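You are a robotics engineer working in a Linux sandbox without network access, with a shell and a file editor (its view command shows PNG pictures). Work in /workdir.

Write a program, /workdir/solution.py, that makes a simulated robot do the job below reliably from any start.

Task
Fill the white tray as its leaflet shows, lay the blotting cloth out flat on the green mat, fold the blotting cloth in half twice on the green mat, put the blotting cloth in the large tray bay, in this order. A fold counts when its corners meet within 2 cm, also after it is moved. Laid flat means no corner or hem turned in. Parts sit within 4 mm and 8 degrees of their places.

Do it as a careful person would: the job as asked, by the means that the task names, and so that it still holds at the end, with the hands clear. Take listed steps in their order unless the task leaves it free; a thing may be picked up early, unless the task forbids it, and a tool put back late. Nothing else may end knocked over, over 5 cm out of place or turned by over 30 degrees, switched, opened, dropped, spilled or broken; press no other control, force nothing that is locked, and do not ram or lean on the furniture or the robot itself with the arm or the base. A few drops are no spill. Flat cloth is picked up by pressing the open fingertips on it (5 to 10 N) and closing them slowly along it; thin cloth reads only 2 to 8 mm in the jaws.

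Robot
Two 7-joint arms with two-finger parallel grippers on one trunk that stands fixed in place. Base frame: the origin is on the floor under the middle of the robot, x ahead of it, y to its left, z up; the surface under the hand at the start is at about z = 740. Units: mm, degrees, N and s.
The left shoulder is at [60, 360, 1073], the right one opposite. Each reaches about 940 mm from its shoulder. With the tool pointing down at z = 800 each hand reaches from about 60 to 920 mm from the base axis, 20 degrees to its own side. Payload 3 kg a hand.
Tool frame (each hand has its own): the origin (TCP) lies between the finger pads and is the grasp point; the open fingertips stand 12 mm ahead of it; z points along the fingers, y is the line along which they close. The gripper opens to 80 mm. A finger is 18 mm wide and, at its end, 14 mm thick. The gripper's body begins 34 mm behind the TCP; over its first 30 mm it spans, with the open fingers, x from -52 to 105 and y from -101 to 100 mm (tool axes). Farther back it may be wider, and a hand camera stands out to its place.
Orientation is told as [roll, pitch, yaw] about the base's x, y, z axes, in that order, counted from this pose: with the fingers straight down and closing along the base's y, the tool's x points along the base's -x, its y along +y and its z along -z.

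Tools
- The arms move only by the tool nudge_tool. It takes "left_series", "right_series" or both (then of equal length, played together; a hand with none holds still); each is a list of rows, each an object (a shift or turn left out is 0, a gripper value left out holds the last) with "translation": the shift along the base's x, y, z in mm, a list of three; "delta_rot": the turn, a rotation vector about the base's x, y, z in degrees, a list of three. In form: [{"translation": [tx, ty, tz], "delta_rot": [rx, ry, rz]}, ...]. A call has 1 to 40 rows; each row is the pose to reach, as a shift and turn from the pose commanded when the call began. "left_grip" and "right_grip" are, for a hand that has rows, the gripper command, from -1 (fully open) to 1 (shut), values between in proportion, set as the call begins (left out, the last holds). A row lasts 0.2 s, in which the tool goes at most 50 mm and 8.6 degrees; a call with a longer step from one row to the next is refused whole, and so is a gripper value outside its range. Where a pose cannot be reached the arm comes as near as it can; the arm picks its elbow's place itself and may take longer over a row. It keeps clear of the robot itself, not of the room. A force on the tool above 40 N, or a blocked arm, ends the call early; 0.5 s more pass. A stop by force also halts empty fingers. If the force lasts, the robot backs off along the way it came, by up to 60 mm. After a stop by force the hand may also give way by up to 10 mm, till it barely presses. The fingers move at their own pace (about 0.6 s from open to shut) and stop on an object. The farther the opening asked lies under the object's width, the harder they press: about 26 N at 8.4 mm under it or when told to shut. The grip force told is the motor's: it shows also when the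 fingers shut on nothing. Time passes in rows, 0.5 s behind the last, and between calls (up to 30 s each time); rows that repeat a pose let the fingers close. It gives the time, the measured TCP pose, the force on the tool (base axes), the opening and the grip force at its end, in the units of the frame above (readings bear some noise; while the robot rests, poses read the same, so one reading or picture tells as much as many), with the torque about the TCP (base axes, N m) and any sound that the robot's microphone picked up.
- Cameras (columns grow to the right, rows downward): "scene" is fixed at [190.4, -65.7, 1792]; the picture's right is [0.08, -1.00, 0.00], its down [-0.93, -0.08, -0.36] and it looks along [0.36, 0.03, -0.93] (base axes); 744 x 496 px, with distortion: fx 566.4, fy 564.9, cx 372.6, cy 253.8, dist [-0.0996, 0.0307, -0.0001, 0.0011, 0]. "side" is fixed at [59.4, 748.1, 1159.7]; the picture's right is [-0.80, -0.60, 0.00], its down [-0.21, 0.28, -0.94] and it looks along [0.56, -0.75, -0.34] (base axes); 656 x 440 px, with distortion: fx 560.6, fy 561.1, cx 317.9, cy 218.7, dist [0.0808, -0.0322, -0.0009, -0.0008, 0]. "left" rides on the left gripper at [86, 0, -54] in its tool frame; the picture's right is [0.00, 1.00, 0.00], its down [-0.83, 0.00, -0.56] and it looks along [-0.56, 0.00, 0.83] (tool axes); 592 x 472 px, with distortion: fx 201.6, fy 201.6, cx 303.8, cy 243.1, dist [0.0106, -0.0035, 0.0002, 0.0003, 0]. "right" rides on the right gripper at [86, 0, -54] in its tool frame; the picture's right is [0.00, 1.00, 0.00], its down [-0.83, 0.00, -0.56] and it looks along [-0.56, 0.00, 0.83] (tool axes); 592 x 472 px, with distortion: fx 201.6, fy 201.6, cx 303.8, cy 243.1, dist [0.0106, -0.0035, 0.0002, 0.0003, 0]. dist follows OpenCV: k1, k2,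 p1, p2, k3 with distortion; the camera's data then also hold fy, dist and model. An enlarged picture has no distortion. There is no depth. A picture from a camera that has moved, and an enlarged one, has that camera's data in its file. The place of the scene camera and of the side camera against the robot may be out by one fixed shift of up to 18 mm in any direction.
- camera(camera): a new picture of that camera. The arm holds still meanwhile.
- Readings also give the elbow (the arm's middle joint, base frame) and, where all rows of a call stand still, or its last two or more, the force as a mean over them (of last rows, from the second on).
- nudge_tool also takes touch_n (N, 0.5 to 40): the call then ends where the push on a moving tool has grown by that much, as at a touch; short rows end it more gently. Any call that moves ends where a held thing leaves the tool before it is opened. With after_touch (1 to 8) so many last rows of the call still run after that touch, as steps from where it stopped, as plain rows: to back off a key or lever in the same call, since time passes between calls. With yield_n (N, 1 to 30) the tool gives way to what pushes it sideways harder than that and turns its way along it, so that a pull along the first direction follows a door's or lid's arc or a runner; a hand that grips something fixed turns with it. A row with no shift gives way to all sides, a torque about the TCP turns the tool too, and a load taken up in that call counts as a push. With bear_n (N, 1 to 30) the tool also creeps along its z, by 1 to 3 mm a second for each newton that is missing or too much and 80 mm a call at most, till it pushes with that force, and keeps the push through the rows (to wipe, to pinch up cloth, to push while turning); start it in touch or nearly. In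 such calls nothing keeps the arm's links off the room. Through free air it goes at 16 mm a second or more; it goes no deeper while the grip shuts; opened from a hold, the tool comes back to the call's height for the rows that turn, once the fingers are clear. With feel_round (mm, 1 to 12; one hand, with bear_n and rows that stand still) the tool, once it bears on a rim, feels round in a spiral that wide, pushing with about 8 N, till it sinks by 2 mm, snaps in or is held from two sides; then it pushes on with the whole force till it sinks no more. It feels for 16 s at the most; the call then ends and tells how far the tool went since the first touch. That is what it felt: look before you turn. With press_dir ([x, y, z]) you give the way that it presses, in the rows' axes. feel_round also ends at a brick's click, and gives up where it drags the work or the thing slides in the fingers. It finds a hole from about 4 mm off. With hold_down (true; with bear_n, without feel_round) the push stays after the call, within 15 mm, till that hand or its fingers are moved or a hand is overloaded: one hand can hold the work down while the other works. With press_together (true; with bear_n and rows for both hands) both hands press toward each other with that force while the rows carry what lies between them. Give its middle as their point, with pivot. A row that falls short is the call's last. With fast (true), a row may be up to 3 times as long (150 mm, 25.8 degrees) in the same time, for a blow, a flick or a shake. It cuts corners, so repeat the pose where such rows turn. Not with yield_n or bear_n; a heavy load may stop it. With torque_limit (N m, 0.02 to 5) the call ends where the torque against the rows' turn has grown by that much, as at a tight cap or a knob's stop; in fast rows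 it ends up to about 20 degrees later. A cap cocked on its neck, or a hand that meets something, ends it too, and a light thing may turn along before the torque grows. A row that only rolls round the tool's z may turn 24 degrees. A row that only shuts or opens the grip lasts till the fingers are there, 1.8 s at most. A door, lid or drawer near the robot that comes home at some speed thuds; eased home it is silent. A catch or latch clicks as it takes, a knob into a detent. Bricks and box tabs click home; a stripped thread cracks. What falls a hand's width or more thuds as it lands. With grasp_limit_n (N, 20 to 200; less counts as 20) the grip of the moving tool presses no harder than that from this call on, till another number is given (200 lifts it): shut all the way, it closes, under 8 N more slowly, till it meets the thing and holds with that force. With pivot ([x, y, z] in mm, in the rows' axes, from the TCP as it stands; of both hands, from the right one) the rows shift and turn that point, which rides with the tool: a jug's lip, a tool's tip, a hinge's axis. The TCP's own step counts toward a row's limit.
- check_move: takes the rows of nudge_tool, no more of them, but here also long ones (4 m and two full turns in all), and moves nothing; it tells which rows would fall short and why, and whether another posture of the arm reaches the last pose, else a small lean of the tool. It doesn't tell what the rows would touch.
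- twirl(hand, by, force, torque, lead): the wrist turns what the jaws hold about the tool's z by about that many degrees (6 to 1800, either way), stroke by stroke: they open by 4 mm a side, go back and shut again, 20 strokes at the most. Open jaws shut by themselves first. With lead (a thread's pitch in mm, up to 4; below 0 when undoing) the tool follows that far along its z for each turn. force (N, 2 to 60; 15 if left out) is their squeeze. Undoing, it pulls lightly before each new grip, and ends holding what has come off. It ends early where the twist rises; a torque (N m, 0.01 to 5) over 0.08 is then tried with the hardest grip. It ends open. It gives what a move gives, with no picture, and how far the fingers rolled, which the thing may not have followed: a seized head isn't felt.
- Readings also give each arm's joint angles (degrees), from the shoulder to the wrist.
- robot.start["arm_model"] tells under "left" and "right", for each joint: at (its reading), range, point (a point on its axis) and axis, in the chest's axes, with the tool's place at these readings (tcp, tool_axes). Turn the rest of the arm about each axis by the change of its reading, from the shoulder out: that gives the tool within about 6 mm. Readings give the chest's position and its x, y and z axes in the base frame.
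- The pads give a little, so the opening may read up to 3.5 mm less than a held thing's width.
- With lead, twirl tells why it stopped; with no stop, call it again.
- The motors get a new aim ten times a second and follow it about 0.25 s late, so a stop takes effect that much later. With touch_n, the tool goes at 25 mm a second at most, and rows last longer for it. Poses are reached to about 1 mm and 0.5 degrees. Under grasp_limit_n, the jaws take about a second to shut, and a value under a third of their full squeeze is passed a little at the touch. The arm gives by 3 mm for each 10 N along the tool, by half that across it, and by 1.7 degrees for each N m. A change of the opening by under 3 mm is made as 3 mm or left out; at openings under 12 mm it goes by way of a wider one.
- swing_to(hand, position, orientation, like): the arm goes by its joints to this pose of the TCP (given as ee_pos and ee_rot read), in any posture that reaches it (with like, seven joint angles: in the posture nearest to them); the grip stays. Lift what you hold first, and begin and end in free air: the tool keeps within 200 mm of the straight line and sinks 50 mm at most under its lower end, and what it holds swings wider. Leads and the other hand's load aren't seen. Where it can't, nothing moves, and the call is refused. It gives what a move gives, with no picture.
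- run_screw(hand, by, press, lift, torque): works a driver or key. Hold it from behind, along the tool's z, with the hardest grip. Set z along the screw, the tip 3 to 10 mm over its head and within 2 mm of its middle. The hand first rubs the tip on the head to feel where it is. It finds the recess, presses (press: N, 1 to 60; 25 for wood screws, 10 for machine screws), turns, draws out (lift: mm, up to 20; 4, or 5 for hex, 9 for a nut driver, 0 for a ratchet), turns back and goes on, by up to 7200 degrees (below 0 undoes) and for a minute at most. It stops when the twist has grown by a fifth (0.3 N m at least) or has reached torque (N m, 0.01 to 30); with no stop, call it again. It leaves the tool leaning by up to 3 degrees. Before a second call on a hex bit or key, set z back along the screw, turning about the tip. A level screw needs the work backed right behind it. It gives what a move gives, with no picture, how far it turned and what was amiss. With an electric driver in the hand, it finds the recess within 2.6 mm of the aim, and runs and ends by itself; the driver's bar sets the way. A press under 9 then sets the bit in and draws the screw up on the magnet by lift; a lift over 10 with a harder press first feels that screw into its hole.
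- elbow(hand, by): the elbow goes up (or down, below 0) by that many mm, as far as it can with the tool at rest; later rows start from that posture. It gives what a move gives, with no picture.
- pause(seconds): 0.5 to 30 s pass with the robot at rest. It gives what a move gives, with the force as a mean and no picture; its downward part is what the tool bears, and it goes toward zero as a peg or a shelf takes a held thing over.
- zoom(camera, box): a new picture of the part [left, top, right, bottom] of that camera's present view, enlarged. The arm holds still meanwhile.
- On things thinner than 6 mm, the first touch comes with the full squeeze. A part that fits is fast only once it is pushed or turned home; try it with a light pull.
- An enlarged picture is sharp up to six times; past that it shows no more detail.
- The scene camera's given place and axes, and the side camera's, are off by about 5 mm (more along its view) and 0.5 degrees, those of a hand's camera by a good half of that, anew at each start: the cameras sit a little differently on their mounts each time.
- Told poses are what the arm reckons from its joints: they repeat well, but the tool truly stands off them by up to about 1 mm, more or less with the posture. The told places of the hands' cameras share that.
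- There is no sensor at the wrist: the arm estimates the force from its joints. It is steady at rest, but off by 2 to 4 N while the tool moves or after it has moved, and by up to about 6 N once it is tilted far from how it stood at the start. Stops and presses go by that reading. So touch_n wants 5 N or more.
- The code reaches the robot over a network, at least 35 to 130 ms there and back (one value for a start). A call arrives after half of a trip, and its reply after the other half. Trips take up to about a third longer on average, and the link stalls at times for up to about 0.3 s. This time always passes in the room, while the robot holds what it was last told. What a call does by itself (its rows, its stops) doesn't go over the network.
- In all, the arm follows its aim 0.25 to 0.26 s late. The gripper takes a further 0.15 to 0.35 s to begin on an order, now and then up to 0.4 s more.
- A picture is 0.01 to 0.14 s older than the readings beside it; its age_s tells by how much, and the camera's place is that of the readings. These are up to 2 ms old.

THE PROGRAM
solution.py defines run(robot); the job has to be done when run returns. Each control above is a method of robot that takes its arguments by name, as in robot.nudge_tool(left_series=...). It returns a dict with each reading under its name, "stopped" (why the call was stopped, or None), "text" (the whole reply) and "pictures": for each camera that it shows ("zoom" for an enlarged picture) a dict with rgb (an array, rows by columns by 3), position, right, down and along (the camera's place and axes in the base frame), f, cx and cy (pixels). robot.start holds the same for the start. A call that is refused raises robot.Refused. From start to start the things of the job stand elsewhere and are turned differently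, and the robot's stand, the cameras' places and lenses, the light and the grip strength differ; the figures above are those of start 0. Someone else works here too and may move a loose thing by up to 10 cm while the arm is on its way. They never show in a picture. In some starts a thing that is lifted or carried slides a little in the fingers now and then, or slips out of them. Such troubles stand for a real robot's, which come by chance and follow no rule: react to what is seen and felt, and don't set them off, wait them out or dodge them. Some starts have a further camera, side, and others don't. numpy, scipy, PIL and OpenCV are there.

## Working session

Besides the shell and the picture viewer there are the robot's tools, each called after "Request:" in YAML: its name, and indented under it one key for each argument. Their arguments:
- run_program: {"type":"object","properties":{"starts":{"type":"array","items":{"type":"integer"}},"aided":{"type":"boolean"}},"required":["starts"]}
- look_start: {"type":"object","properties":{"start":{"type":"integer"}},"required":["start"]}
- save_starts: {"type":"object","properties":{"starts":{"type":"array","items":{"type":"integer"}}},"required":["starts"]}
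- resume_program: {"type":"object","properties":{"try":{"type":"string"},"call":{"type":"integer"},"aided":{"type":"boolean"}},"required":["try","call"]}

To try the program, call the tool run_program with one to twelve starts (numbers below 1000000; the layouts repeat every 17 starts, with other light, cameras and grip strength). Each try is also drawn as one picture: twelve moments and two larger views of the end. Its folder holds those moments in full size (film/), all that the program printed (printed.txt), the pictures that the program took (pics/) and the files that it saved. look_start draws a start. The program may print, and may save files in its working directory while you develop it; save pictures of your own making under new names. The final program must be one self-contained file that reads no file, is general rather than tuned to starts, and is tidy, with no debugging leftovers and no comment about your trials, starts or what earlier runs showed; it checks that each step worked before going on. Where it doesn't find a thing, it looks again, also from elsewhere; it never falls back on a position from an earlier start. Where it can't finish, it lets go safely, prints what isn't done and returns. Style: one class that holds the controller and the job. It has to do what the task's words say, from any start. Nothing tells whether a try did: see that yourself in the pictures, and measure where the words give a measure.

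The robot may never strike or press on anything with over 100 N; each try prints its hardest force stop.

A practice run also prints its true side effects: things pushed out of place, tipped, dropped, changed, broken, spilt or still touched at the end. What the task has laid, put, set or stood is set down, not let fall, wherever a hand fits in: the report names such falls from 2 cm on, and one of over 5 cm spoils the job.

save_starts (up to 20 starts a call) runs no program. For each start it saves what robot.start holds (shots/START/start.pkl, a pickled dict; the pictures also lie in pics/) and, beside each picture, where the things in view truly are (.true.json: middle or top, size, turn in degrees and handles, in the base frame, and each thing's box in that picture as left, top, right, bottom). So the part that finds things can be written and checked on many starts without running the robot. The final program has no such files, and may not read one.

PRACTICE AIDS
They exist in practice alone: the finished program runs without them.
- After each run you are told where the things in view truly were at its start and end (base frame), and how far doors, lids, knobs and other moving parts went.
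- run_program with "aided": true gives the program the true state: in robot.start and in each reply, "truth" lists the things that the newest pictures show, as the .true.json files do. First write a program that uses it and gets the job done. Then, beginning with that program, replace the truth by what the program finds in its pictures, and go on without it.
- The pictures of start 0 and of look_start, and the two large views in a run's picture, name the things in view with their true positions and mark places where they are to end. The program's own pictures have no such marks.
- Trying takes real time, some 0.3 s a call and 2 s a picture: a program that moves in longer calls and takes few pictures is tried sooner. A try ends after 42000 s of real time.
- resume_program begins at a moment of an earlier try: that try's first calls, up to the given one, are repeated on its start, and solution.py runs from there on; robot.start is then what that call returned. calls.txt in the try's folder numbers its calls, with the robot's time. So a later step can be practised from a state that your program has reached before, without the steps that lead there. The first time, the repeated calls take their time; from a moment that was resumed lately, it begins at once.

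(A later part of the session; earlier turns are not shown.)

```bash
cd /workdir && cat dev/p3_vision.py dev/p4_look.py
```

```text
def flipped(edges):
    return edges * [1, 1, 1, -1, -1, -1]


def brush_side(side):
    """One flank of the brush's yellow handle, which thickens toward the tip (+x)."""
    s = np.arange(-82.0, 29.0, 3.0)
    radius = np.interp(s, [-85, -60, -30, 0, 31], [2.6, 3.3, 3.95, 4.5, 4.5])
    return np.c_[s, side * radius, 0 * s, 0 * s - side, 0 * s, 0 * s]


BENCH_TO_TRAY = np.array([0.79, 0.815, 0.835])   # colour of the bench against the tray's floor

# What each thing looks like: a shade (see below), the height of its chief edges, and its edges,
# each running with the brighter side on its left.
LOOKS = {
    "mat": ("grey", 0.0, flipped(rectangle(*MAT_SIZE, 0, step=8, trim=10))),
    "tray": ("grey", TRAY_WALL, np.vstack([
        rectangle(204, 310, TRAY_WALL, trim=6), flipped(rectangle(196, 302, TRAY_WALL, trim=6)),
        line((-92, -47, 13.5), (92, -47, 13.5)), line((92, -43, 13.5), (-92, -43, 13.5)),
        rectangle(98, 68, 8.5, POCKET, 6, 10), circle(30, 10.5, RING, 30)])),
    "plate": ("blue", 15.0, np.vstack([
        rectangle(85, 55, 15, step=2, trim=7),
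        *(circle(10.3, 15, (u, v), 14) for u in (-27, 0, 27) for v in (-12.5, 12.5))])),
    "cup": ("metal", 50.0, np.vstack([flipped(circle(23.8, 50, count=60)), circle(25.2, 50, count=20)])),
    "brush": ("yellow", 0.0, np.vstack([
        brush_side(1), brush_side(-1),
        line((-85, 1.2, 0), (-85, -1.2, 0), 0.5), line((31, -2.5, 0), (31, 2.5, 0), 1)])),
    "rest": ("brown", 7.0, rectangle(115, 32, 6, step=3, trim=4)),
    "leaflet": ("grey", 0.0, np.vstack([
        line((0, 205, 1), (0, -205, 1)),
        line((3, -210, 5), (20, -210, 35), 2), line((20, 210, 35), (3, 210, 5), 2)])),
}


def shade(view, name):
    """A picture in which one kind of surface is bright; colours count with the bench as (1, 1, 1)."""
    if name not in view["shades"]:
        r, g, b = np.moveaxis(view["rgb"] / view["white"], 2, 0)
        level = (r + g + b) / 3 + 0.08
        image = {
            "grey": lambda: np.log(level),
            "metal": lambda: np.log(level.clip(0, 1.25)),
            "blue": lambda: ((b - np.maximum(r, g)) / level * 6).clip(0, 1) * (1.05 - level).clip(0.2),
            "yellow": lambda: ((np.minimum(r, g) - b) / level.clip(0.75) - 0.2).clip(0, 0.8),
            "brown": lambda: ((r - b) / level).clip(0, 0.6),
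            "teal": lambda: np.minimum((g - r - (b - g).clip(0)) / level * 3.6, (b - 0.3) / 0.55).clip(0, 1),
        }[name]()
        image = cv2.GaussianBlur(image.astype(np.float32), (0, 0), 0.7)
        image[view["hidden"]] = np.nan
        view["shades"][name] = image
    return view["shades"][name]


def hiding(view, solids):
    """The view without what these solids, each given by points, cover in it."""
    hidden = view["hidden"].astype(np.uint8)
    for points in solids:
        cv2.fillConvexPoly(hidden, cv2.convexHull(project(view, points).clip(-4000, 4000).astype(np.int32)), 1)
    return dict(view, hidden=hidden > 0, shades={})


def corrected(view, error):
    """The view with its camera shifted and turned on its mount."""
    place, axes = view["told"]
    mount = view["mount"]
    return dict(view, place=place + mount @ error[:3], axes=turn(mount @ error[3:]) @ axes)


def project(view, points):
    """Pixels (column, row) of points in the base frame."""
    x, y, z = np.moveaxis((points - view["place"]) @ view["axes"], -1, 0)
    x, y = x / np.maximum(z, 1), y / np.maximum(z, 1)
    k1, k2, p1, p2, k3 = view["lens"]
    r = np.minimum(x * x + y * y, 4)
    gain = 1 + k1 * r + k2 * r ** 2 + k3 * r ** 3
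    bent = [x * gain + 2 * p1 * x * y + p2 * (r + 2 * x * x), y * gain + p1 * (r + 2 * y * y) + 2 * p2 * x * y]
    return np.stack(bent, -1) * view["focal"] + view["centre"]


def pixel_size(view, point):
    return max(20.0, float((point - view["place"]) @ view["axes"][:, 2])) / view["focal"][0]


def sample(image, pixels):
    pixels = pixels.astype(np.float32)
    return cv2.remap(image, pixels[..., 0], pixels[..., 1], cv2.INTER_LINEAR, borderValue=np.nan)


def top_view(views, name, middle, half, cell):
    """A shade as seen from straight above on the middle's level, and the point that each cell shows."""
    steps = [np.arange(-int(h / cell), int(h / cell) + 1) * cell for h in np.broadcast_to(half, 2)]
    grid = middle + np.stack(np.meshgrid(*steps, 0.0, indexing="ij"), -1)[:, :, 0]
    top = np.full(grid.shape[:2], np.nan, np.float32)
    for view in views:
        image, blur = shade(view, name), 0.4 * cell / pixel_size(view, middle)
        if blur > 0.6:
            image = cv2.GaussianBlur(image, (0, 0), blur)
        top = np.where(np.isnan(top), sample(image, project(view, grid)), top)
    return top, grid


def search(views, thing, middle, half, yaws, allowed=None):
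    """The level pose near the middle at which a thing's edges best match the views, and its score."""
    name, height, edges = LOOKS[thing]
    size = np.linalg.norm(edges[:, :2], axis=1).max()
    cell = 1.0 if size < 100 else 2.0
    rim = int(size / cell) + 1
    top, grid = top_view(views, name, middle + UP * height, np.add(half, rim * cell), cell)
    slope = np.nan_to_num(np.stack(np.gradient(cv2.GaussianBlur(top, (0, 0), 0.8)), -1))
    slope = (slope / (np.linalg.norm(slope, axis=2, keepdims=True) + 0.04)).astype(np.float32)
    grid, best = grid[rim:-rim, rim:-rim], (-1.0, None)
    weight = 1.0 if allowed is None else allowed(grid)
    for yaw in yaws:
        rot, pattern = turn(UP * yaw), np.zeros((2 * rim + 1, 2 * rim + 1, 2), np.float32)
        cells = np.round(edges[:, :3] @ rot.T / cell).astype(int) + rim
        np.add.at(pattern, (cells[:, 0], cells[:, 1]), np.cross(UP, edges[:, 3:] @ rot.T)[:, :2])
        scores = cv2.matchTemplate(slope, pattern, cv2.TM_CCORR) / len(edges) * weight
        peak = np.unravel_index(scores.argmax(), scores.shape)
        if scores[peak] > best[0]:
            best = float(scores[peak]), placed(*grid[peak][:2], yaw, middle[2])
    return best


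def edges_seen(view, thing, pose):
    """A thing's edges in its own frame; the plate's rim shows only on the sides away from the camera."""
    edges = LOOKS[thing][2]
    if thing != "plate":
        return edges
    rim = (np.abs(edges[:, :2]) > [42, 27]).any(axis=1)
    facing = (np.cross(edges[:, 3:], UP) * (local(pose, view["place"]) - edges[:, :3])).sum(axis=1) > 0
    return edges[~(rim & facing)]


def edge_hits(view, thing, pose, reach):
    """Where edges really lie, up to reach from their places: points, pixels, normals, pixels a mm, share seen."""
    edges = edges_seen(view, thing, pose)
    points, way = edges[:, :3], edges[:, 3:]
    pixels, ahead, left = (project(view, carry(pose, points + step)) for step in (0, way, np.cross(UP, way)))
    along = (ahead - pixels) / (np.linalg.norm(ahead - pixels, axis=1, keepdims=True) + 1e-9)
    normals = along[:, ::-1] * [1, -1]
    scale = np.abs(((left - pixels) * normals).sum(axis=1))
    limit = np.clip(reach * scale, 1.5, 60)
    steps = np.arange(-2 * int(limit.max()) - 5, 2 * int(limit.max()) + 6) / 2
    across = pixels[:, None] + steps[:, None] * normals[:, None]
    profile = sum(sample(shade(view, LOOKS[thing][0]), across + k * along[:, None]) for k in (-1, 0, 1)) / 3
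    rise, steps = profile[:, 4:] - profile[:, :-4], steps[2:-2]
    within = np.abs(steps) <= limit[:, None]
    visible = (np.isfinite(rise) | ~within).all(axis=1)
    rise = np.nan_to_num(rise)
    peak = np.where(within, rise, -1).argmax(axis=1).clip(1, len(steps) - 2)
    before, top, after = (rise[np.arange(len(rise)), peak + k] for k in (-1, 0, 1))
    offset = steps[peak] + 0.25 * (before - after) / np.minimum(before - 2 * top + after, -1e-6)
    good = visible & (top > 0.03) & (top >= np.maximum(before, after))
    return points[good], (pixels + offset[:, None] * normals)[good], normals[good], scale[good], visible.mean()


def misfit(view, pose, hits, slack):
    """How far the edges lie from their hits, in units of slack (mm), or of a pixel where that is more."""
    points, pixels, normals, scale, _ = hits
    return ((project(view, carry(pose, points)) - pixels) * normals).sum(axis=1) / np.maximum(0.8, slack * scale)


def agreement(views, thing, pose):
    """The share of a thing's visible edges that the views bear out."""
    close = seen = 0.0
    for view in views:
        hits = edge_hits(view, thing, pose, 3.0)
        close += (np.abs(misfit(view, pose, hits, 0.8)) < 1.1).sum() / len(edges_seen(view, thing, pose))
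        seen += hits[-1]
    return close / max(seen, 0.35)


def nudged(pose, by):
    """A pose shifted by x, y, z, then rolled, pitched and yawed."""
    return pose[0] + by[:3], turn(UP * by[5]) @ pose[1] @ turn([by[3], by[4], 0])


def fit(views, thing, pose, reaches=(5.0, 2.5, 1.5), leeway=(0.0, 0.0, 0.0)):
    """Fit a thing's pose to its edges in the views; leeway tells how far it may rise, roll and pitch."""
    spread, by = np.array([10, 10, *leeway, 10]) + 1e-3, np.zeros(6)
    for reach in reaches:
        hits = [edge_hits(view, thing, nudged(pose, by), reach) for view in views]
        by = spread * least_squares(
            lambda x: np.concatenate([x] + [misfit(view, nudged(pose, x * spread), hit, reach / 4)
                                            for view, hit in zip(views, hits)]),
            by / spread, loss="cauchy", max_nfev=20).x
    return nudged(pose, by)


def tip_first(views, pose):
    """The brush's pose, turned end for end if ferrule and tuft show beyond the handle's other end."""
    def contrast(pose):
        spots = carry(pose, [[(s, y, 0) for s in range(38, 78, 2)] for y in (0, -8, 8)])
        levels = np.hstack([sample(shade(view, "grey"), project(view, spots)) for view in views])
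        return np.nanmean(np.append(np.abs(levels[1:] - levels[0]).min(axis=0), 0))

    return max(pose, (carry(pose, [-54, 0, 0]), pose[1] @ turn(UP * 180)), key=contrast)


def find(views, thing, middle, half, yaw=None, allowed=None):
    """A thing's pose within half of the middle, turned about as told or any way; None if it isn't there."""
    step, period = {"tray": (3, 360), "brush": (2, 360), "cup": (360, 360), "leaflet": (1, 0)}.get(thing, (4, 180))
    if thing == "leaflet":
        yaws = range(-20, 21)
    elif yaw is None or thing == "cup":
        yaws = range(0, period, step)
    else:
        yaws = yaw + step * np.arange(-(30 // step), 30 // step + 1)
    pose = fit(views, thing, search(views, thing, middle, half, yaws, allowed)[1])
    if thing == "brush":
        pose = fit(views, thing, tip_first(views, pose))
    return pose if agreement(views, thing, pose) > 0.58 else None


def fit_cameras(views, poses, errors):
    """Fit the cameras' errors and the things' poses together, so that all views agree."""
    cameras, things = list(errors), list(poses)
    spread = np.concatenate([[15] * 3 + [0.6] * 3 if c == "scene" else [3] * 3 + [0.35] * 3 for c in cameras]
                            + [[20, 20, 3]] * len(things))
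    x = np.concatenate([errors[c] for c in cameras] + [np.zeros(3)] * len(things)) / spread

    def unpack(x):
        found = dict(zip(cameras, (x * spread)[:6 * len(cameras)].reshape(-1, 6)))
        moves = (x * spread)[6 * len(cameras):].reshape(-1, 3)
        return found, {thing: nudged(poses[thing], np.insert(by, 2, [0, 0, 0])) for thing, by in zip(things, moves)}

    def pairs(x):
        found, moved = unpack(x)
        for view in views:
            view = corrected(view, found[view["camera"]])
            yield from ((view, thing, pose) for thing, pose in moved.items())

    for reach in (12.0, 7.0, 4.0, 2.5, 1.5, 1.5):
        hits = [edge_hits(*pair, reach) for pair in pairs(x)]
        x = least_squares(
            lambda x: np.concatenate([x] + [misfit(view, pose, hit, reach / 4)
                                            for (view, _, pose), hit in zip(pairs(x), hits)]),
            x, loss="cauchy", max_nfev=12).x
    return unpack(x)


def cloth_outline(views, middle, half, height=1.0):
    """The outline of the largest cloth-coloured patch near the middle, anticlockwise; None if there is none."""
    top, grid = top_view(views, "teal", at_height(middle, BENCH + height), half, 0.7)
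    mask = (cv2.GaussianBlur(np.nan_to_num(top), (0, 0), 1.2) > 0.5).astype(np.uint8)
    mask = cv2.morphologyEx(mask, cv2.MORPH_CLOSE, np.ones((5, 5), np.uint8))
    contours = cv2.findContours(mask, cv2.RETR_EXTERNAL, cv2.CHAIN_APPROX_NONE)[0]
    cells = max(contours, key=cv2.contourArea, default=None)
    if cells is None or cv2.contourArea(cells) < 12000:
        return None
    outline = grid[cells[:, 0, 1], cells[:, 0, 0]] - UP * height
    return outline if area(outline) > 0 else outline[::-1]


def area(outline):
    return np.cross(outline, np.roll(outline, -1, axis=0))[:, 2].sum() / 2



    # ---------------------------------------------------------------- looking

    def view(self, camera, picture):
        """A picture with its camera's place, corrected as far as that is known."""
        rgb = picture["rgb"].astype(np.float32)
        view = corrected({
            "camera": camera, "rgb": rgb, "white": self.white.get(camera, np.full(3, rgb.mean())),
            "hidden": np.zeros(rgb.shape[:2], bool), "shades": {},
            "told": (np.array(picture["position"]), np.c_[picture["right"], picture["down"], picture["along"]]),
            "mount": self.pose(camera)[1] if camera in HANDS else np.eye(3),
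            "lens": np.zeros(5) if picture.get("dist") is None else picture["dist"],
            "focal": np.array([picture["f"], picture.get("fy") or picture["f"]]),
            "centre": np.array([picture["cx"], picture["cy"]])}, self.errors[camera])
        if camera not in HANDS:
            return view
        boxes, pose = gripper_boxes(self.width(camera)), self.pose(camera)
        finger = np.array([corner for box in boxes[:3] for corner in product(*box.T)])
        view["hidden"][int(project(view, carry(pose, boxes[3, 1] * [1, 0, 1]))[1]):] = True
        return hiding(view, [carry(pose, finger * [1, side, 1]) for side in (1, -1)])

    def look(self, camera):
        return self.view(camera, self.robot.camera(camera=camera)["pictures"][camera])

    def zoom(self, middle, half, tiles=1):
        """Enlarged scene pictures that together show the bench within half of the middle."""
        scene = self.view("scene", self.robot.start["pictures"]["scene"])
        size = np.array(scene["rgb"].shape[1::-1])
        corners = project(scene, at_height(middle, BENCH) + rectangle(*np.multiply(half, [2, 2]), 10, step=50)[:, :3])
        low, high = corners.min(axis=0).clip(0, size - 40), corners.max(axis=0).clip(40, size)
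        views, part = [], (high - low) / tiles
        for place in product(range(tiles), repeat=2):
            box = np.r_[(low + part * place - 4).clip(0), (low + part * place + part + 4).clip(0, size)]
            reply = self.robot.zoom(camera="scene", box=box.astype(int).tolist())
            views.append(self.view("scene", reply["pictures"]["zoom"]))
        return views

    def look_from(self, hand, point, yaw=0.0):
        """A picture from a hand whose fingertips stand at that point."""
        self.park([other(hand)])
        self.travel({hand: self.tips(hand, point, yaw)}, opening=80)
        return self.look(hand)

    def look_at(self, point):
        hand = "left" if point[1] > -20 else "right"
        return self.look_from(hand, at_height(point, BENCH + 170) - [60, 0, 0])

    def calibrate(self):
        """Find mat and tray, and from views of both work out how each camera sits and tints."""
        for _ in range(3):
            self.park()
            scene = self.look("scene")
            mat = search([scene], "mat", np.array([550, -200, BENCH]), (280, 550), range(-4, 5))[1]
            poses = {"mat": fit([scene], "mat", mat, (12, 5, 3)),
                     "tray": search([scene], "tray", mat[0] + [0, 250, 0], (280, 450), range(0, 360, 3))[1]}
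            views = []
            for hand, point, yaws in (("left", poses["tray"][0] + [0, 40, 0], (0, -90, -170)),
                                      ("right", (poses["tray"][0] + mat[0]) / 2, (0, 90, 170))):
                point = np.array([np.clip(point[0], 450, 560), point[1], BENCH + 228])
                views += [self.look_from(hand, point, yaw) for yaw in yaws]
            self.park()
            tray = search(views[:1], "tray", poses["tray"][0], 50, heading(poses["tray"][1][:, 0]) + np.arange(-3, 4))[1]
            shift = tray[0] - poses["tray"][0]
            self.errors["scene"] = self.errors["scene"] + np.r_[shift, 0, 0, 0]
            views += self.zoom(mat[0] + shift, 240) + self.zoom(tray[0], 210)
            errors, poses = fit_cameras(views, {"mat": (poses["mat"][0] + shift, poses["mat"][1]), "tray": tray}, self.errors)
            views = [corrected(view, errors[view["camera"]]) for view in views]
            if all(agreement([v for v in views if v["camera"] == c], "tray", poses["tray"]) > 0.7 for c in errors):
                floor = carry(poses["tray"], rectangle(100, 100, TRAY_FLOOR, BAY)[:, :3])
                for view in (views[0], views[3], views[-1]):
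                    colours = sample(view["rgb"], project(view, floor)[None])[0]
                    self.white[view["camera"]] = np.median(colours, axis=0) * BENCH_TO_TRAY
                self.errors, self.things, self.tray_home = errors, poses, poses["tray"]
                return
            self.errors = {camera: np.zeros(6) for camera in errors}
        raise Unfinished("the mat and the tray were not found")

    def may_lie(self, thing, points):
        """Where a thing is to be sought: the leaflet behind the tray, all else in front of the leaflet."""
        ahead = local(self.things["mat"], points)
        if thing == "tray":
            return ahead[..., 0] < 250
        if thing == "leaflet":
            return (ahead[..., 0] > 170) & (ahead[..., 1] > 250) & (beyond_tray(self.things["tray"], points) > 15)
        return local(self.things["leaflet"], points)[..., 0] < 10

    def sightings(self, thing):
        """Ever wider looks for a thing, each giving its pose or None."""
        known, allowed = self.things.get(thing), partial(self.may_lie, thing)
        level = [0, 0, 8 * (thing == "brush")]
        if known is not None:
            yield find(self.scene, thing, known[0], 25, heading(known[1][:, 0]))
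        if thing != "cup":
            yield find(self.scene, thing, carry(self.things["mat"], WORK_MIDDLE) + level, WORK_HALF, allowed=allowed)
        if known is not None:
            yield find([self.look_at(known[0])], thing, known[0], 25)
        for spot in carry(self.things["mat"], [[170, 570, 0], [170, 330, 0], [0, 500, 0], [50, 100, 0]]):
            yield find([self.look_at(spot)], thing, spot + level, 200, allowed=allowed)

    def survey(self, *names):
        """Take new pictures of the bench and find these things anew."""
        self.park()
        self.scene = self.zoom(carry(self.things["mat"], WORK_MIDDLE), WORK_HALF, tiles=2)
        for thing in names:
            pose = next((pose for pose in self.sightings(thing) if pose is not None), None)
            if pose is None:
                raise Unfinished(f"the {thing} was not found")
            self.remember(thing, pose)

    def remember(self, thing, pose):
        """Note a thing's pose; what has been put in the tray goes with it."""
        tray = self.things["tray"]
        if thing == "tray":
            if norm(pose[0] - tray[0]) > 15:
                self.tray_home = pose
            for part in self.filled:
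                self.things[part] = chain(pose, chain(inverse(tray), self.things[part]))
        if thing in ("tray", "plate", "cup"):
            raised = thing != "tray" and beyond_tray(tray, pose[0]) == 0
            pose = placed(*pose[0][:2], heading(pose[1][:, 0]), BENCH + TRAY_FLOOR * raised)
        self.things[thing] = pose

    def still_there(self, view, thing):
        """Take a thing's pose from a hand's view; False if it is not where it was thought to be."""
        before = self.things[thing]
        if thing == "tray":
            view = hiding(view, [carry(self.things[part], SOLIDS[part]) for part in ("plate", "cup")])
        pose = fit([view], thing, before, leeway=(0.3 * (thing == "tray"), 0, 0))
        if thing in ("plate", "cup") and agreement([view], thing, pose) < 0.62:
            pose = fit([view], thing, pose, (8, 5, 2.5, 1.5), leeway=(4, 6, 6) if thing == "plate" else (3, 0, 0))
        if agreement([view], thing, pose) < 0.42:
            pose = find([view], thing, before[0], 125, heading(before[1][:, 0]), partial(self.may_lie, thing))
            if pose is None:
                raise Unfinished(f"the {thing} was lost from sight")
        self.remember(thing, pose)
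        return norm((pose[0] - before[0])[:2]) < 7

    def measure_brush(self):
        """The brush may rest on other things: views from two sides give its height and slope."""
        pose = self.things["brush"]
        hand = "left" if pose[0][1] > -20 else "right"
        side = 1 if hand == "left" else -1
        foot = at_height(carry(pose, [-25, 0, 0]), BENCH)
        aside = 140 * side * (side * pose[1][0, 0] * pose[1][1, 0] > 0.2)
        views = [self.look_from(hand, foot + [-60, aside, 100]), self.look_from(hand, foot + [-15, 0, 140], -90 * side)]
        for reaches in ((14, 8, 4, 2), (4, 2, 1.5)):
            pose = tip_first(views, fit(views + self.scene, "brush", pose, reaches, leeway=(12, 0, 6)))
        if min(agreement([view], "brush", pose) for view in views) < 0.4:
            raise Unfinished("the brush was lost from sight")
        self.things["brush"] = pose

    def see_cloth(self, middle=None):
        """The cloth's outline, sought near the middle if one is given and else on the whole bench."""
        self.park()
        outline = None if middle is None else cloth_outline(self.zoom(middle, 210), middle, 260)
        if outline is None or np.abs(outline - middle).max() > 200:
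            self.survey("tray")
            middle = carry(self.things["mat"], WORK_MIDDLE)
            outline = cloth_outline(self.scene, middle, WORK_HALF)
        for spot in carry(self.things["mat"], [[0, 550, 0], [0, 0, 0], [0, 280, 0]]):
            if outline is None:
                outline = cloth_outline([self.look_at(spot)], spot, 260)
        if outline is None:
            raise Unfinished("the cloth was not found")
        self.cloth = outline
        return outline

    def corners(self, outline):
        """An outline's corners: near left, near right, far right, far left."""
        ways = np.array([[-1, 1, 0], [-1, -1, 0], [1, -1, 0], [1, 1, 0]]) @ self.things["mat"][1].T
        return [outline[np.argmax(outline @ way)] + way * 0.7 for way in ways]

    def edge_point(self, point, outward):
        """Where a finger's width of the cloth ends, going outward along a line through the point."""
        offsets = self.cloth - point
        return point + outward * (offsets[np.abs(offsets @ np.cross(UP, outward)) < 10] @ outward).max()

    def check_cloth(self, hand):
        """Make sure with a hand's camera that the cloth's edges near that hand are where they were."""
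        view, outline = self.look(hand), self.cloth + UP
        inward = np.cross(UP, np.roll(outline, -8, axis=0) - np.roll(outline, 8, axis=0))
        inward /= np.linalg.norm(inward, axis=1, keepdims=True) + 1e-9
        inside, outside = (sample(shade(view, "teal"), project(view, outline + k * inward)[None])[0] for k in (6, -6))
        seen = np.isfinite(inside - outside) & (np.linalg.norm((outline - view["place"])[:, :2], axis=1) < 170)
        share = ((inside - outside)[seen] > 0.15).mean() if seen.any() else 1.0
        if share < 0.9: print('cloth share', round(share, 2))
        if share < 0.7:
            raise Unfinished("the cloth has been moved")
```

```bash
cd /workdir && cat dev/p6_parts.py dev/p7_main.py
```

```text
    # ---------------------------------------------------------------- planning grasps

    def obstacles(self, *but):
        return np.vstack([carry(pose, SOLIDS[name]) for name, pose in self.things.items()
                          if name in SOLIDS and name not in but])

    @staticmethod
    def room(pose, opening, points):
        """The gripper's clearance at a pose and on its way down to it."""
        gaps = [clearance((pose[0] + UP * rise, pose[1]), opening, points) for rise in (0, 20)]
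        return min(gaps + [lowest(pose, opening)[1] - BENCH - 12])

    def strain(self, hand, pose):
        """What it costs the arm to hold a pose; infinite where it can't."""
        if not self.reaches(hand, pose):
            return np.inf
        yaw, lean = yaw_and_lean(pose[1])
        return (0.1 * norm(lean) + 0.05 * max(0, abs(self.roll(hand, pose[0], yaw)) - 90)
                + 0.1 * max(0, 15 - self.spare_reach(hand, pose)))

    def grasps(self, thing):
        """Ways to take a part, each as its cost, the gripper's pose and the part's pose in the gripper."""
        pose = self.things[thing]
        offsets, spins, rolls = {
            "plate": ((0, -10, 10, -18, 18), (0, 180), (0,)),
            "cup": ((0,), range(0, 360, 15), (0,)),
            "brush": (range(-50, 41, 10), (0, 180), (0, -4, 4, -8, 8, -12, 12, -18, 18))}[thing]
        for offset, spin, pitch, roll in product(offsets, spins, (0, -8, 8, -16, 16, -24, 24), rolls):
            yaw = heading(pose[1][:, 0]) + spin
            rot = tool_rot(yaw, (pitch * toward(yaw) + roll * toward(yaw + 90))[:2])
            if thing == "brush":
                tcp = carry(pose, [offset, 0, 0]) - (TIP - 7) * rot[:, 2]
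                shallow = max(0.0, BENCH - 0.7 - lowest((tcp, rot), 12)[0])
                tcp, axis = tcp - shallow * rot[:, 2], pose[1][:, 0]
                across = unit(np.cross(axis, rot[:, 2]))
                part = pose[0], np.c_[axis, across, np.cross(axis, across)]
                cost = 0.004 * (offset - 5) ** 2 + 0.2 * abs(roll) + 2 * shallow if shallow < 4 else np.inf
            else:
                point = carry(pose, [offset, 0, 8.5 if thing == "plate" else 24])
                tcp = point - TIP * rot[:, 2]
                tcp = tcp + UP * (point[2] - lowest((tcp, rot), 0)[0])
                part = pose if thing == "plate" else placed(*pose[0][:2], yaw, pose[0][2])
                cost = 0.2 * abs(offset)
            if cost < np.inf:
                yield cost + 0.1 * abs(pitch), (tcp, rot), chain(inverse((tcp, rot)), part)

    def places(self, thing):
        """The poses in which a part sits in the tray as the leaflet shows."""
        spins = {"plate": (0, 180), "cup": range(0, 360, 15), "brush": (0,)}[thing]
        return [chain(self.things["tray"], (np.array(PLACES[thing]), turn(UP * spin))) for spin in spins]

    def spare_places(self, thing):
        """Free spots on the mat, to put a part down for a while."""
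        spots = carry(self.things["mat"], list(product((-80, 0, 80), (80, 20, -40, -100), [4.5 * (thing == "brush")])))
        free = [spot for spot in spots if np.linalg.norm((self.obstacles(thing) - spot)[:, :2], axis=1).min() > 110]
        return [(spot, turn(UP * yaw)) for spot in free[:4] for yaw in range(0, 360, 45)]

    def plan(self, thing, places):
        """The best hand, gripper pose, hold and place (by its number) to move a part; None if there is none."""
        points, picks, best = self.obstacles(thing), [], (np.inf, None)
        for cost, pose, held in self.grasps(thing):
            costs = {hand: cost + self.strain(hand, pose) for hand in HANDS}
            if min(costs.values()) == np.inf:
                continue
            gap = min(self.room(pose, JAWS[thing][1], points), clearance(pose, JAWS[thing][0], points))
            if gap > 0.5:
                picks += [(costs[hand] + max(0, 6 - gap), hand, pose, held) for hand in HANDS]
        for cost, hand, pose, held in sorted(picks, key=lambda pick: pick[0]):
            for number, place in enumerate(places):
                end = chain(place, inverse(held))
                total = cost + self.strain(hand, end) + 0.004 * norm(turn_vector(end[1] @ pose[1].T))
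                if total < best[0] and (gap := self.room((end[0] + UP * 3, end[1]), JAWS[thing][2], points)) > 0.5:
                    total += max(0, 3 - gap)
                    best = min(best, (total, (hand, pose, held, number)), key=lambda option: option[0])
        return best[1]

    # ---------------------------------------------------------------- moving parts

    def hover(self, hand, thing, pose, opening, height):
        """Stand over a pose at a thing and look; returns the pose set right by what the hand sees."""
        fixed = chain(inverse(self.things[thing]), pose)
        self.park([other(hand)])
        self.travel({hand: (at_height(pose[0], BENCH + height), pose[1])}, opening=opening)
        if not self.still_there(self.look(hand), thing):
            raise Unfinished(f"the {thing} has been moved")
        return pose if thing == "brush" else chain(self.things[thing], fixed)

    def lower(self, hand, pose):
        """Go down to a pose, gently at the end; returns how far short of it something stopped the hand."""
        if self.move({hand: [(at_height(pose[0], self.aim[hand][0][2]), pose[1]), (pose[0] + UP * 14, pose[1])]}, 14):
            self.move({hand: pose}, 4, touch_n=7)
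        return self.pose(hand)[0][2] - pose[0][2]

    def holds(self, hand, thing):
        return -5 < self.width(hand) - JAWS[thing][0] < 3.5

    def carry_part(self, hand, thing, held, goal):
        """Carry a part to a pose of the gripper, as low as the things in the way allow."""
        start, points = self.aim[hand], self.obstacles(thing)
        low, high = SOLIDS[thing].min(axis=0) - 10, SOLIDS[thing].max(axis=0) + [10, 10, 100]
        shares = np.linspace(0, 1, 17)
        for rise, late in product((0, 15, 35, 60, 110), (1, 2.5)):
            ends = [(at_height(point, max(start[0][2], goal[0][2]) + rise), rot) for point, rot in (start, goal)]
            path = [(a[0], b[1]) for a, b in zip(self.between(hand, *ends, ease(shares)),
                                                 self.between(hand, *ends, ease(shares) ** late))]
            inside = (local(chain(pose, held), points) for pose in path[3:])
            if (all(clearance(pose, JAWS[thing][0], points) > 8 for pose in path[3:])
                    and not any(((low < near) & (near < high)).all(axis=1).any() for near in inside)):
                break
        short = norm(goal[0] - start[0]) < 10 and norm(turn_vector(goal[1] @ start[1].T)) < 5
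        if not self.move({hand: goal if short else path + [goal]}, 30) or not self.holds(hand, thing):
            raise Unfinished(f"the {thing} left the fingers")

    def line_up(self, hand, thing, held, places, number):
        """Lift a part and bring it over its place; returns the gripper's pose for setting it down."""
        self.shift([hand], UP * 32, 8)
        for height in (30, 30, 110, 30, 110, 30):
            goal = chain(places(thing)[number], inverse(held))
            self.carry_part(hand, thing, held, (goal[0] + UP * height, goal[1]))
            self.things[thing] = chain(self.pose(hand), held)
            with suppress(Unfinished):
                if places != self.places or self.still_there(self.look(hand), "tray") and height == 30:
                    return chain(places(thing)[number], inverse(held))
        raise Unfinished("the tray was lost from sight")

    def move_part(self, thing, places):
        """Take a part and set it down at one of its places. Returns False if no grasp can do that."""
        plan = self.plan(thing, places(thing))
        if plan is None:
            return False
        hand, pose, held, number = plan
        pose = self.hover(hand, thing, pose, JAWS[thing][1], 85 if thing == "cup" else 60)
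        if self.lower(hand, pose) > 3:
            raise Unfinished(f"something lies in the way to the {thing}")
        self.grip([hand], 0)
        try:
            if not self.holds(hand, thing):
                raise Unfinished(f"the {thing} was not caught")
            pose = self.line_up(hand, thing, held, places, number)
        finally:
            self.grip([hand], 0)
            if self.holds(hand, thing):
                self.lower(hand, (pose[0] + UP * (thing == "plate"), pose[1]))
            self.things[thing] = chain(pose, held)
            self.grip([hand], max(JAWS[thing][2], self.width(hand) + 6), 3)
            self.shift([hand], UP * 45, 12)
        return True

    def rake(self, thing, pull, spots, opening):
        """Draw a thing along, the fingertips behind it at the best of the spots (point, distance, cost)."""
        points, others, options = self.obstacles(), self.obstacles(thing, "leaflet"), []
        for (spot, distance, cost), hand, pitch, gap in product(spots, HANDS, range(0, 25, 4), (11, 13, 16, 20)):
            rot = tool_rot(heading(-pull), -pull[:2] * pitch)
            tcp = spot - pull * gap - TIP * rot[:, 2]
            pose = tcp + UP * (spot[2] - lowest((tcp, rot), opening)[0]), rot
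            by = pull * (gap - 9 + max(12, distance))
            room = min(self.room(pose, opening, points), clearance((pose[0] + by, rot), opening, others))
            if room > 0.3:
                options.append((cost + self.strain(hand, pose) + 2 * max(0, 4 - room), hand, pose, by))
        cost, hand, pose, by = min(options, key=lambda option: option[0], default=(np.inf,) * 4)
        if cost == np.inf:
            return False
        if self.lower(hand, self.hover(hand, thing, pose, opening, 60)) > 3:
            raise Unfinished(f"the fingers did not get behind the {thing}")
        self.shift([hand], by, 4)
        self.shift([hand], -pull * 3 + UP * 45, 12)
        return True

    def shift_rest(self):
        """Draw the brush rest a little toward the robot, once only. Returns whether it did."""
        if self.rest_shifted:
            return False
        rest = self.things["rest"]
        pull = rest[1][:, 1] * -np.sign(rest[1][:, 1] @ self.things["leaflet"][1][:, 0])
        self.rest_shifted = self.rake("rest", pull, [(rest[0] - pull * 15 + UP * 12, 38, 0)], 80)
        return self.rest_shifted

    def draw_out(self, thing):
        """Make room for the gripper's body between a part and the leaflet. Returns False if that can't be done."""
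        pose, leaflet = self.things[thing], self.things["leaflet"]
        pull = -leaflet[1][:, 0]
        if thing != "brush":
            behind = pose[0] - pull * ((pose[0] - carry(pose, SOLIDS[thing])) @ pull).max()
            return self.rake(thing, pull, [(behind + UP * 8, 84 + local(leaflet, pose[0])[0], 0)], 30)
        others, spots, least = local(leaflet, self.obstacles("brush", "leaflet")), [], np.inf
        for s in range(-50, 51, 5):
            spot = carry(pose, [s, 0, 0])
            swept = line((s - 14 if s > 0 else -85, 0, 0), (85 if s > 0 else s + 14, 0, 0))[:, :3]
            ahead, beside, _ = (local(leaflet, carry(pose, swept))[:, None] - others).T
            free = ahead[(np.abs(beside) < 6) & (ahead > 0)].min(initial=200) - 26
            wanted = 74 + local(leaflet, spot)[0]
            least = min(least, wanted - free)
            spots.append((spot - pull * 4.5 - UP * min(6.0, spot[2] - BENCH - 1.5), min(wanted, free),
                          0.03 * abs(s) + 0.3 * max(0, wanted - free)))
        return least > 18 and self.shift_rest() or self.rake("brush", pull, spots, 0) or self.shift_rest()

    def brush_over_plate(self):
        """Heights over the bench of those points of the brush that lie within the plate's outline."""
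        brush = local(self.things["plate"], carry(self.things["brush"], SOLIDS["brush"]))
        return brush[(np.abs(brush[:, :2]) < [42, 27]).all(axis=1), 2]

    def misplaced(self, thing):
        """Whether a part, as last seen, is off its place in the tray."""
        point, rot = chain(inverse(self.things["tray"]), self.things[thing])
        angle = {"plate": wrap(heading(rot[:, 0]), 180), "cup": 0, "brush": heading(rot[:, 0])}[thing]
        return norm((point - PLACES[thing])[:2]) > 2.8 or abs(angle) > 5

    def fetch(self, thing):
        """One step toward getting a part into the tray."""
        if thing == "plate" and len(self.brush_over_plate()):
            self.measure_brush()
            if (self.brush_over_plate() > 16).any():
                return self.move_part("brush", self.spare_places) or self.draw_out("brush")
        if thing == "brush":
            self.measure_brush()
        on_mat = (np.abs(local(self.things["mat"], self.things[thing][0])[:2]) < 130).all()
        return (self.move_part(thing, self.places) or not on_mat and self.move_part(thing, self.spare_places)
                or self.draw_out(thing))

    def make_room(self):
        """Slide the tray a little where it leaves too little of the mat free or crowds the cloth."""
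        tray, home = self.things["tray"], self.tray_home
        edge = np.vstack([self.obstacles("tray", *self.filled), self.cloth])[::3]
        rim = rectangle(*TRAY_SIZE, 0, step=400)[:, :3]

        def cost(pose):
            free = local(self.things["mat"], carry(pose, rim))[:, 1].min() + MAT_SIZE[1] / 2
            gap = beyond_tray(pose, edge).min()
            shift, spin = norm(pose[0] - tray[0]), norm(turn_vector(pose[1] @ tray[1].T))
            return max(0, 318 - free) + 2 * max(0, 18 - gap) + 0.1 * shift + 0.3 * spin + 5 * (shift + spin > 0)

        goals = [(home[0] + [0, dy, 0], turn(UP * spin) @ home[1])
                 for dy in range(-44, 45, 4) for spin in range(-20, 21, 5)]
        goal, options = min([tray] + goals, key=cost), []
        if goal is tray:
            return
        for (u, v, yaw), spin, hand in product(((0, 153, 0), (100, 60, 90), (-100, 60, 90)), (0, 180), HANDS):
            hold = np.array([u, v, TIP + 6.5]), tool_rot(yaw + spin)
            start, end = chain(tray, hold), chain(goal, hold)
            options.append((self.strain(hand, start) + self.strain(hand, end) - 0.05 * norm(end[0] - start[0])
                            + max(0, 5 - self.room(start, 24, self.obstacles("tray"))), hand, hold))
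        _, hand, hold = min(options, key=lambda option: option[0])
        if self.lower(hand, self.hover(hand, "tray", chain(tray, hold), 24, 70)) > 3:
            raise Unfinished("the fingers did not get over the tray's wall")
        self.grip([hand], 0)
        self.move({hand: chain(goal, hold)}, 6)
        self.grip([hand], 24, 3)
        self.shift([hand], UP * 45, 15)
        self.remember("tray", goal)
        self.tray_home = home

    def fill_tray(self):
        for thing in PLACES:
            for _ in range(12):
                if not self.misplaced(thing):
                    break
                try:
                    if not self.fetch(thing):
                        raise Unfinished(f"no way to take the {thing} was found")
                except Unfinished as trouble:
                    print(f"Trying again: {trouble}.")
                self.survey("tray", "leaflet", "rest", *(part for part in PLACES if part not in self.filled))
            else:
                raise Unfinished(f"the {thing} is not in its place")
            self.filled.append(thing)

    # ---------------------------------------------------------------- the job

    def __init__(self, robot):
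        self.robot, self.state = robot, robot.start
        self.aim = {hand: self.pose(hand) for hand in HANDS}
        self.shoulder = {"left": np.array([60.0, 360.0, 1073.0]), "right": np.array([60.0, -360.0, 1073.0])}
        self.errors = {camera: np.zeros(6) for camera in ("scene", *HANDS)}
        self.white, self.things, self.scene, self.filled = {}, {}, [], []
        self.tray_home, self.cloth, self.rest_shifted = None, None, False
```

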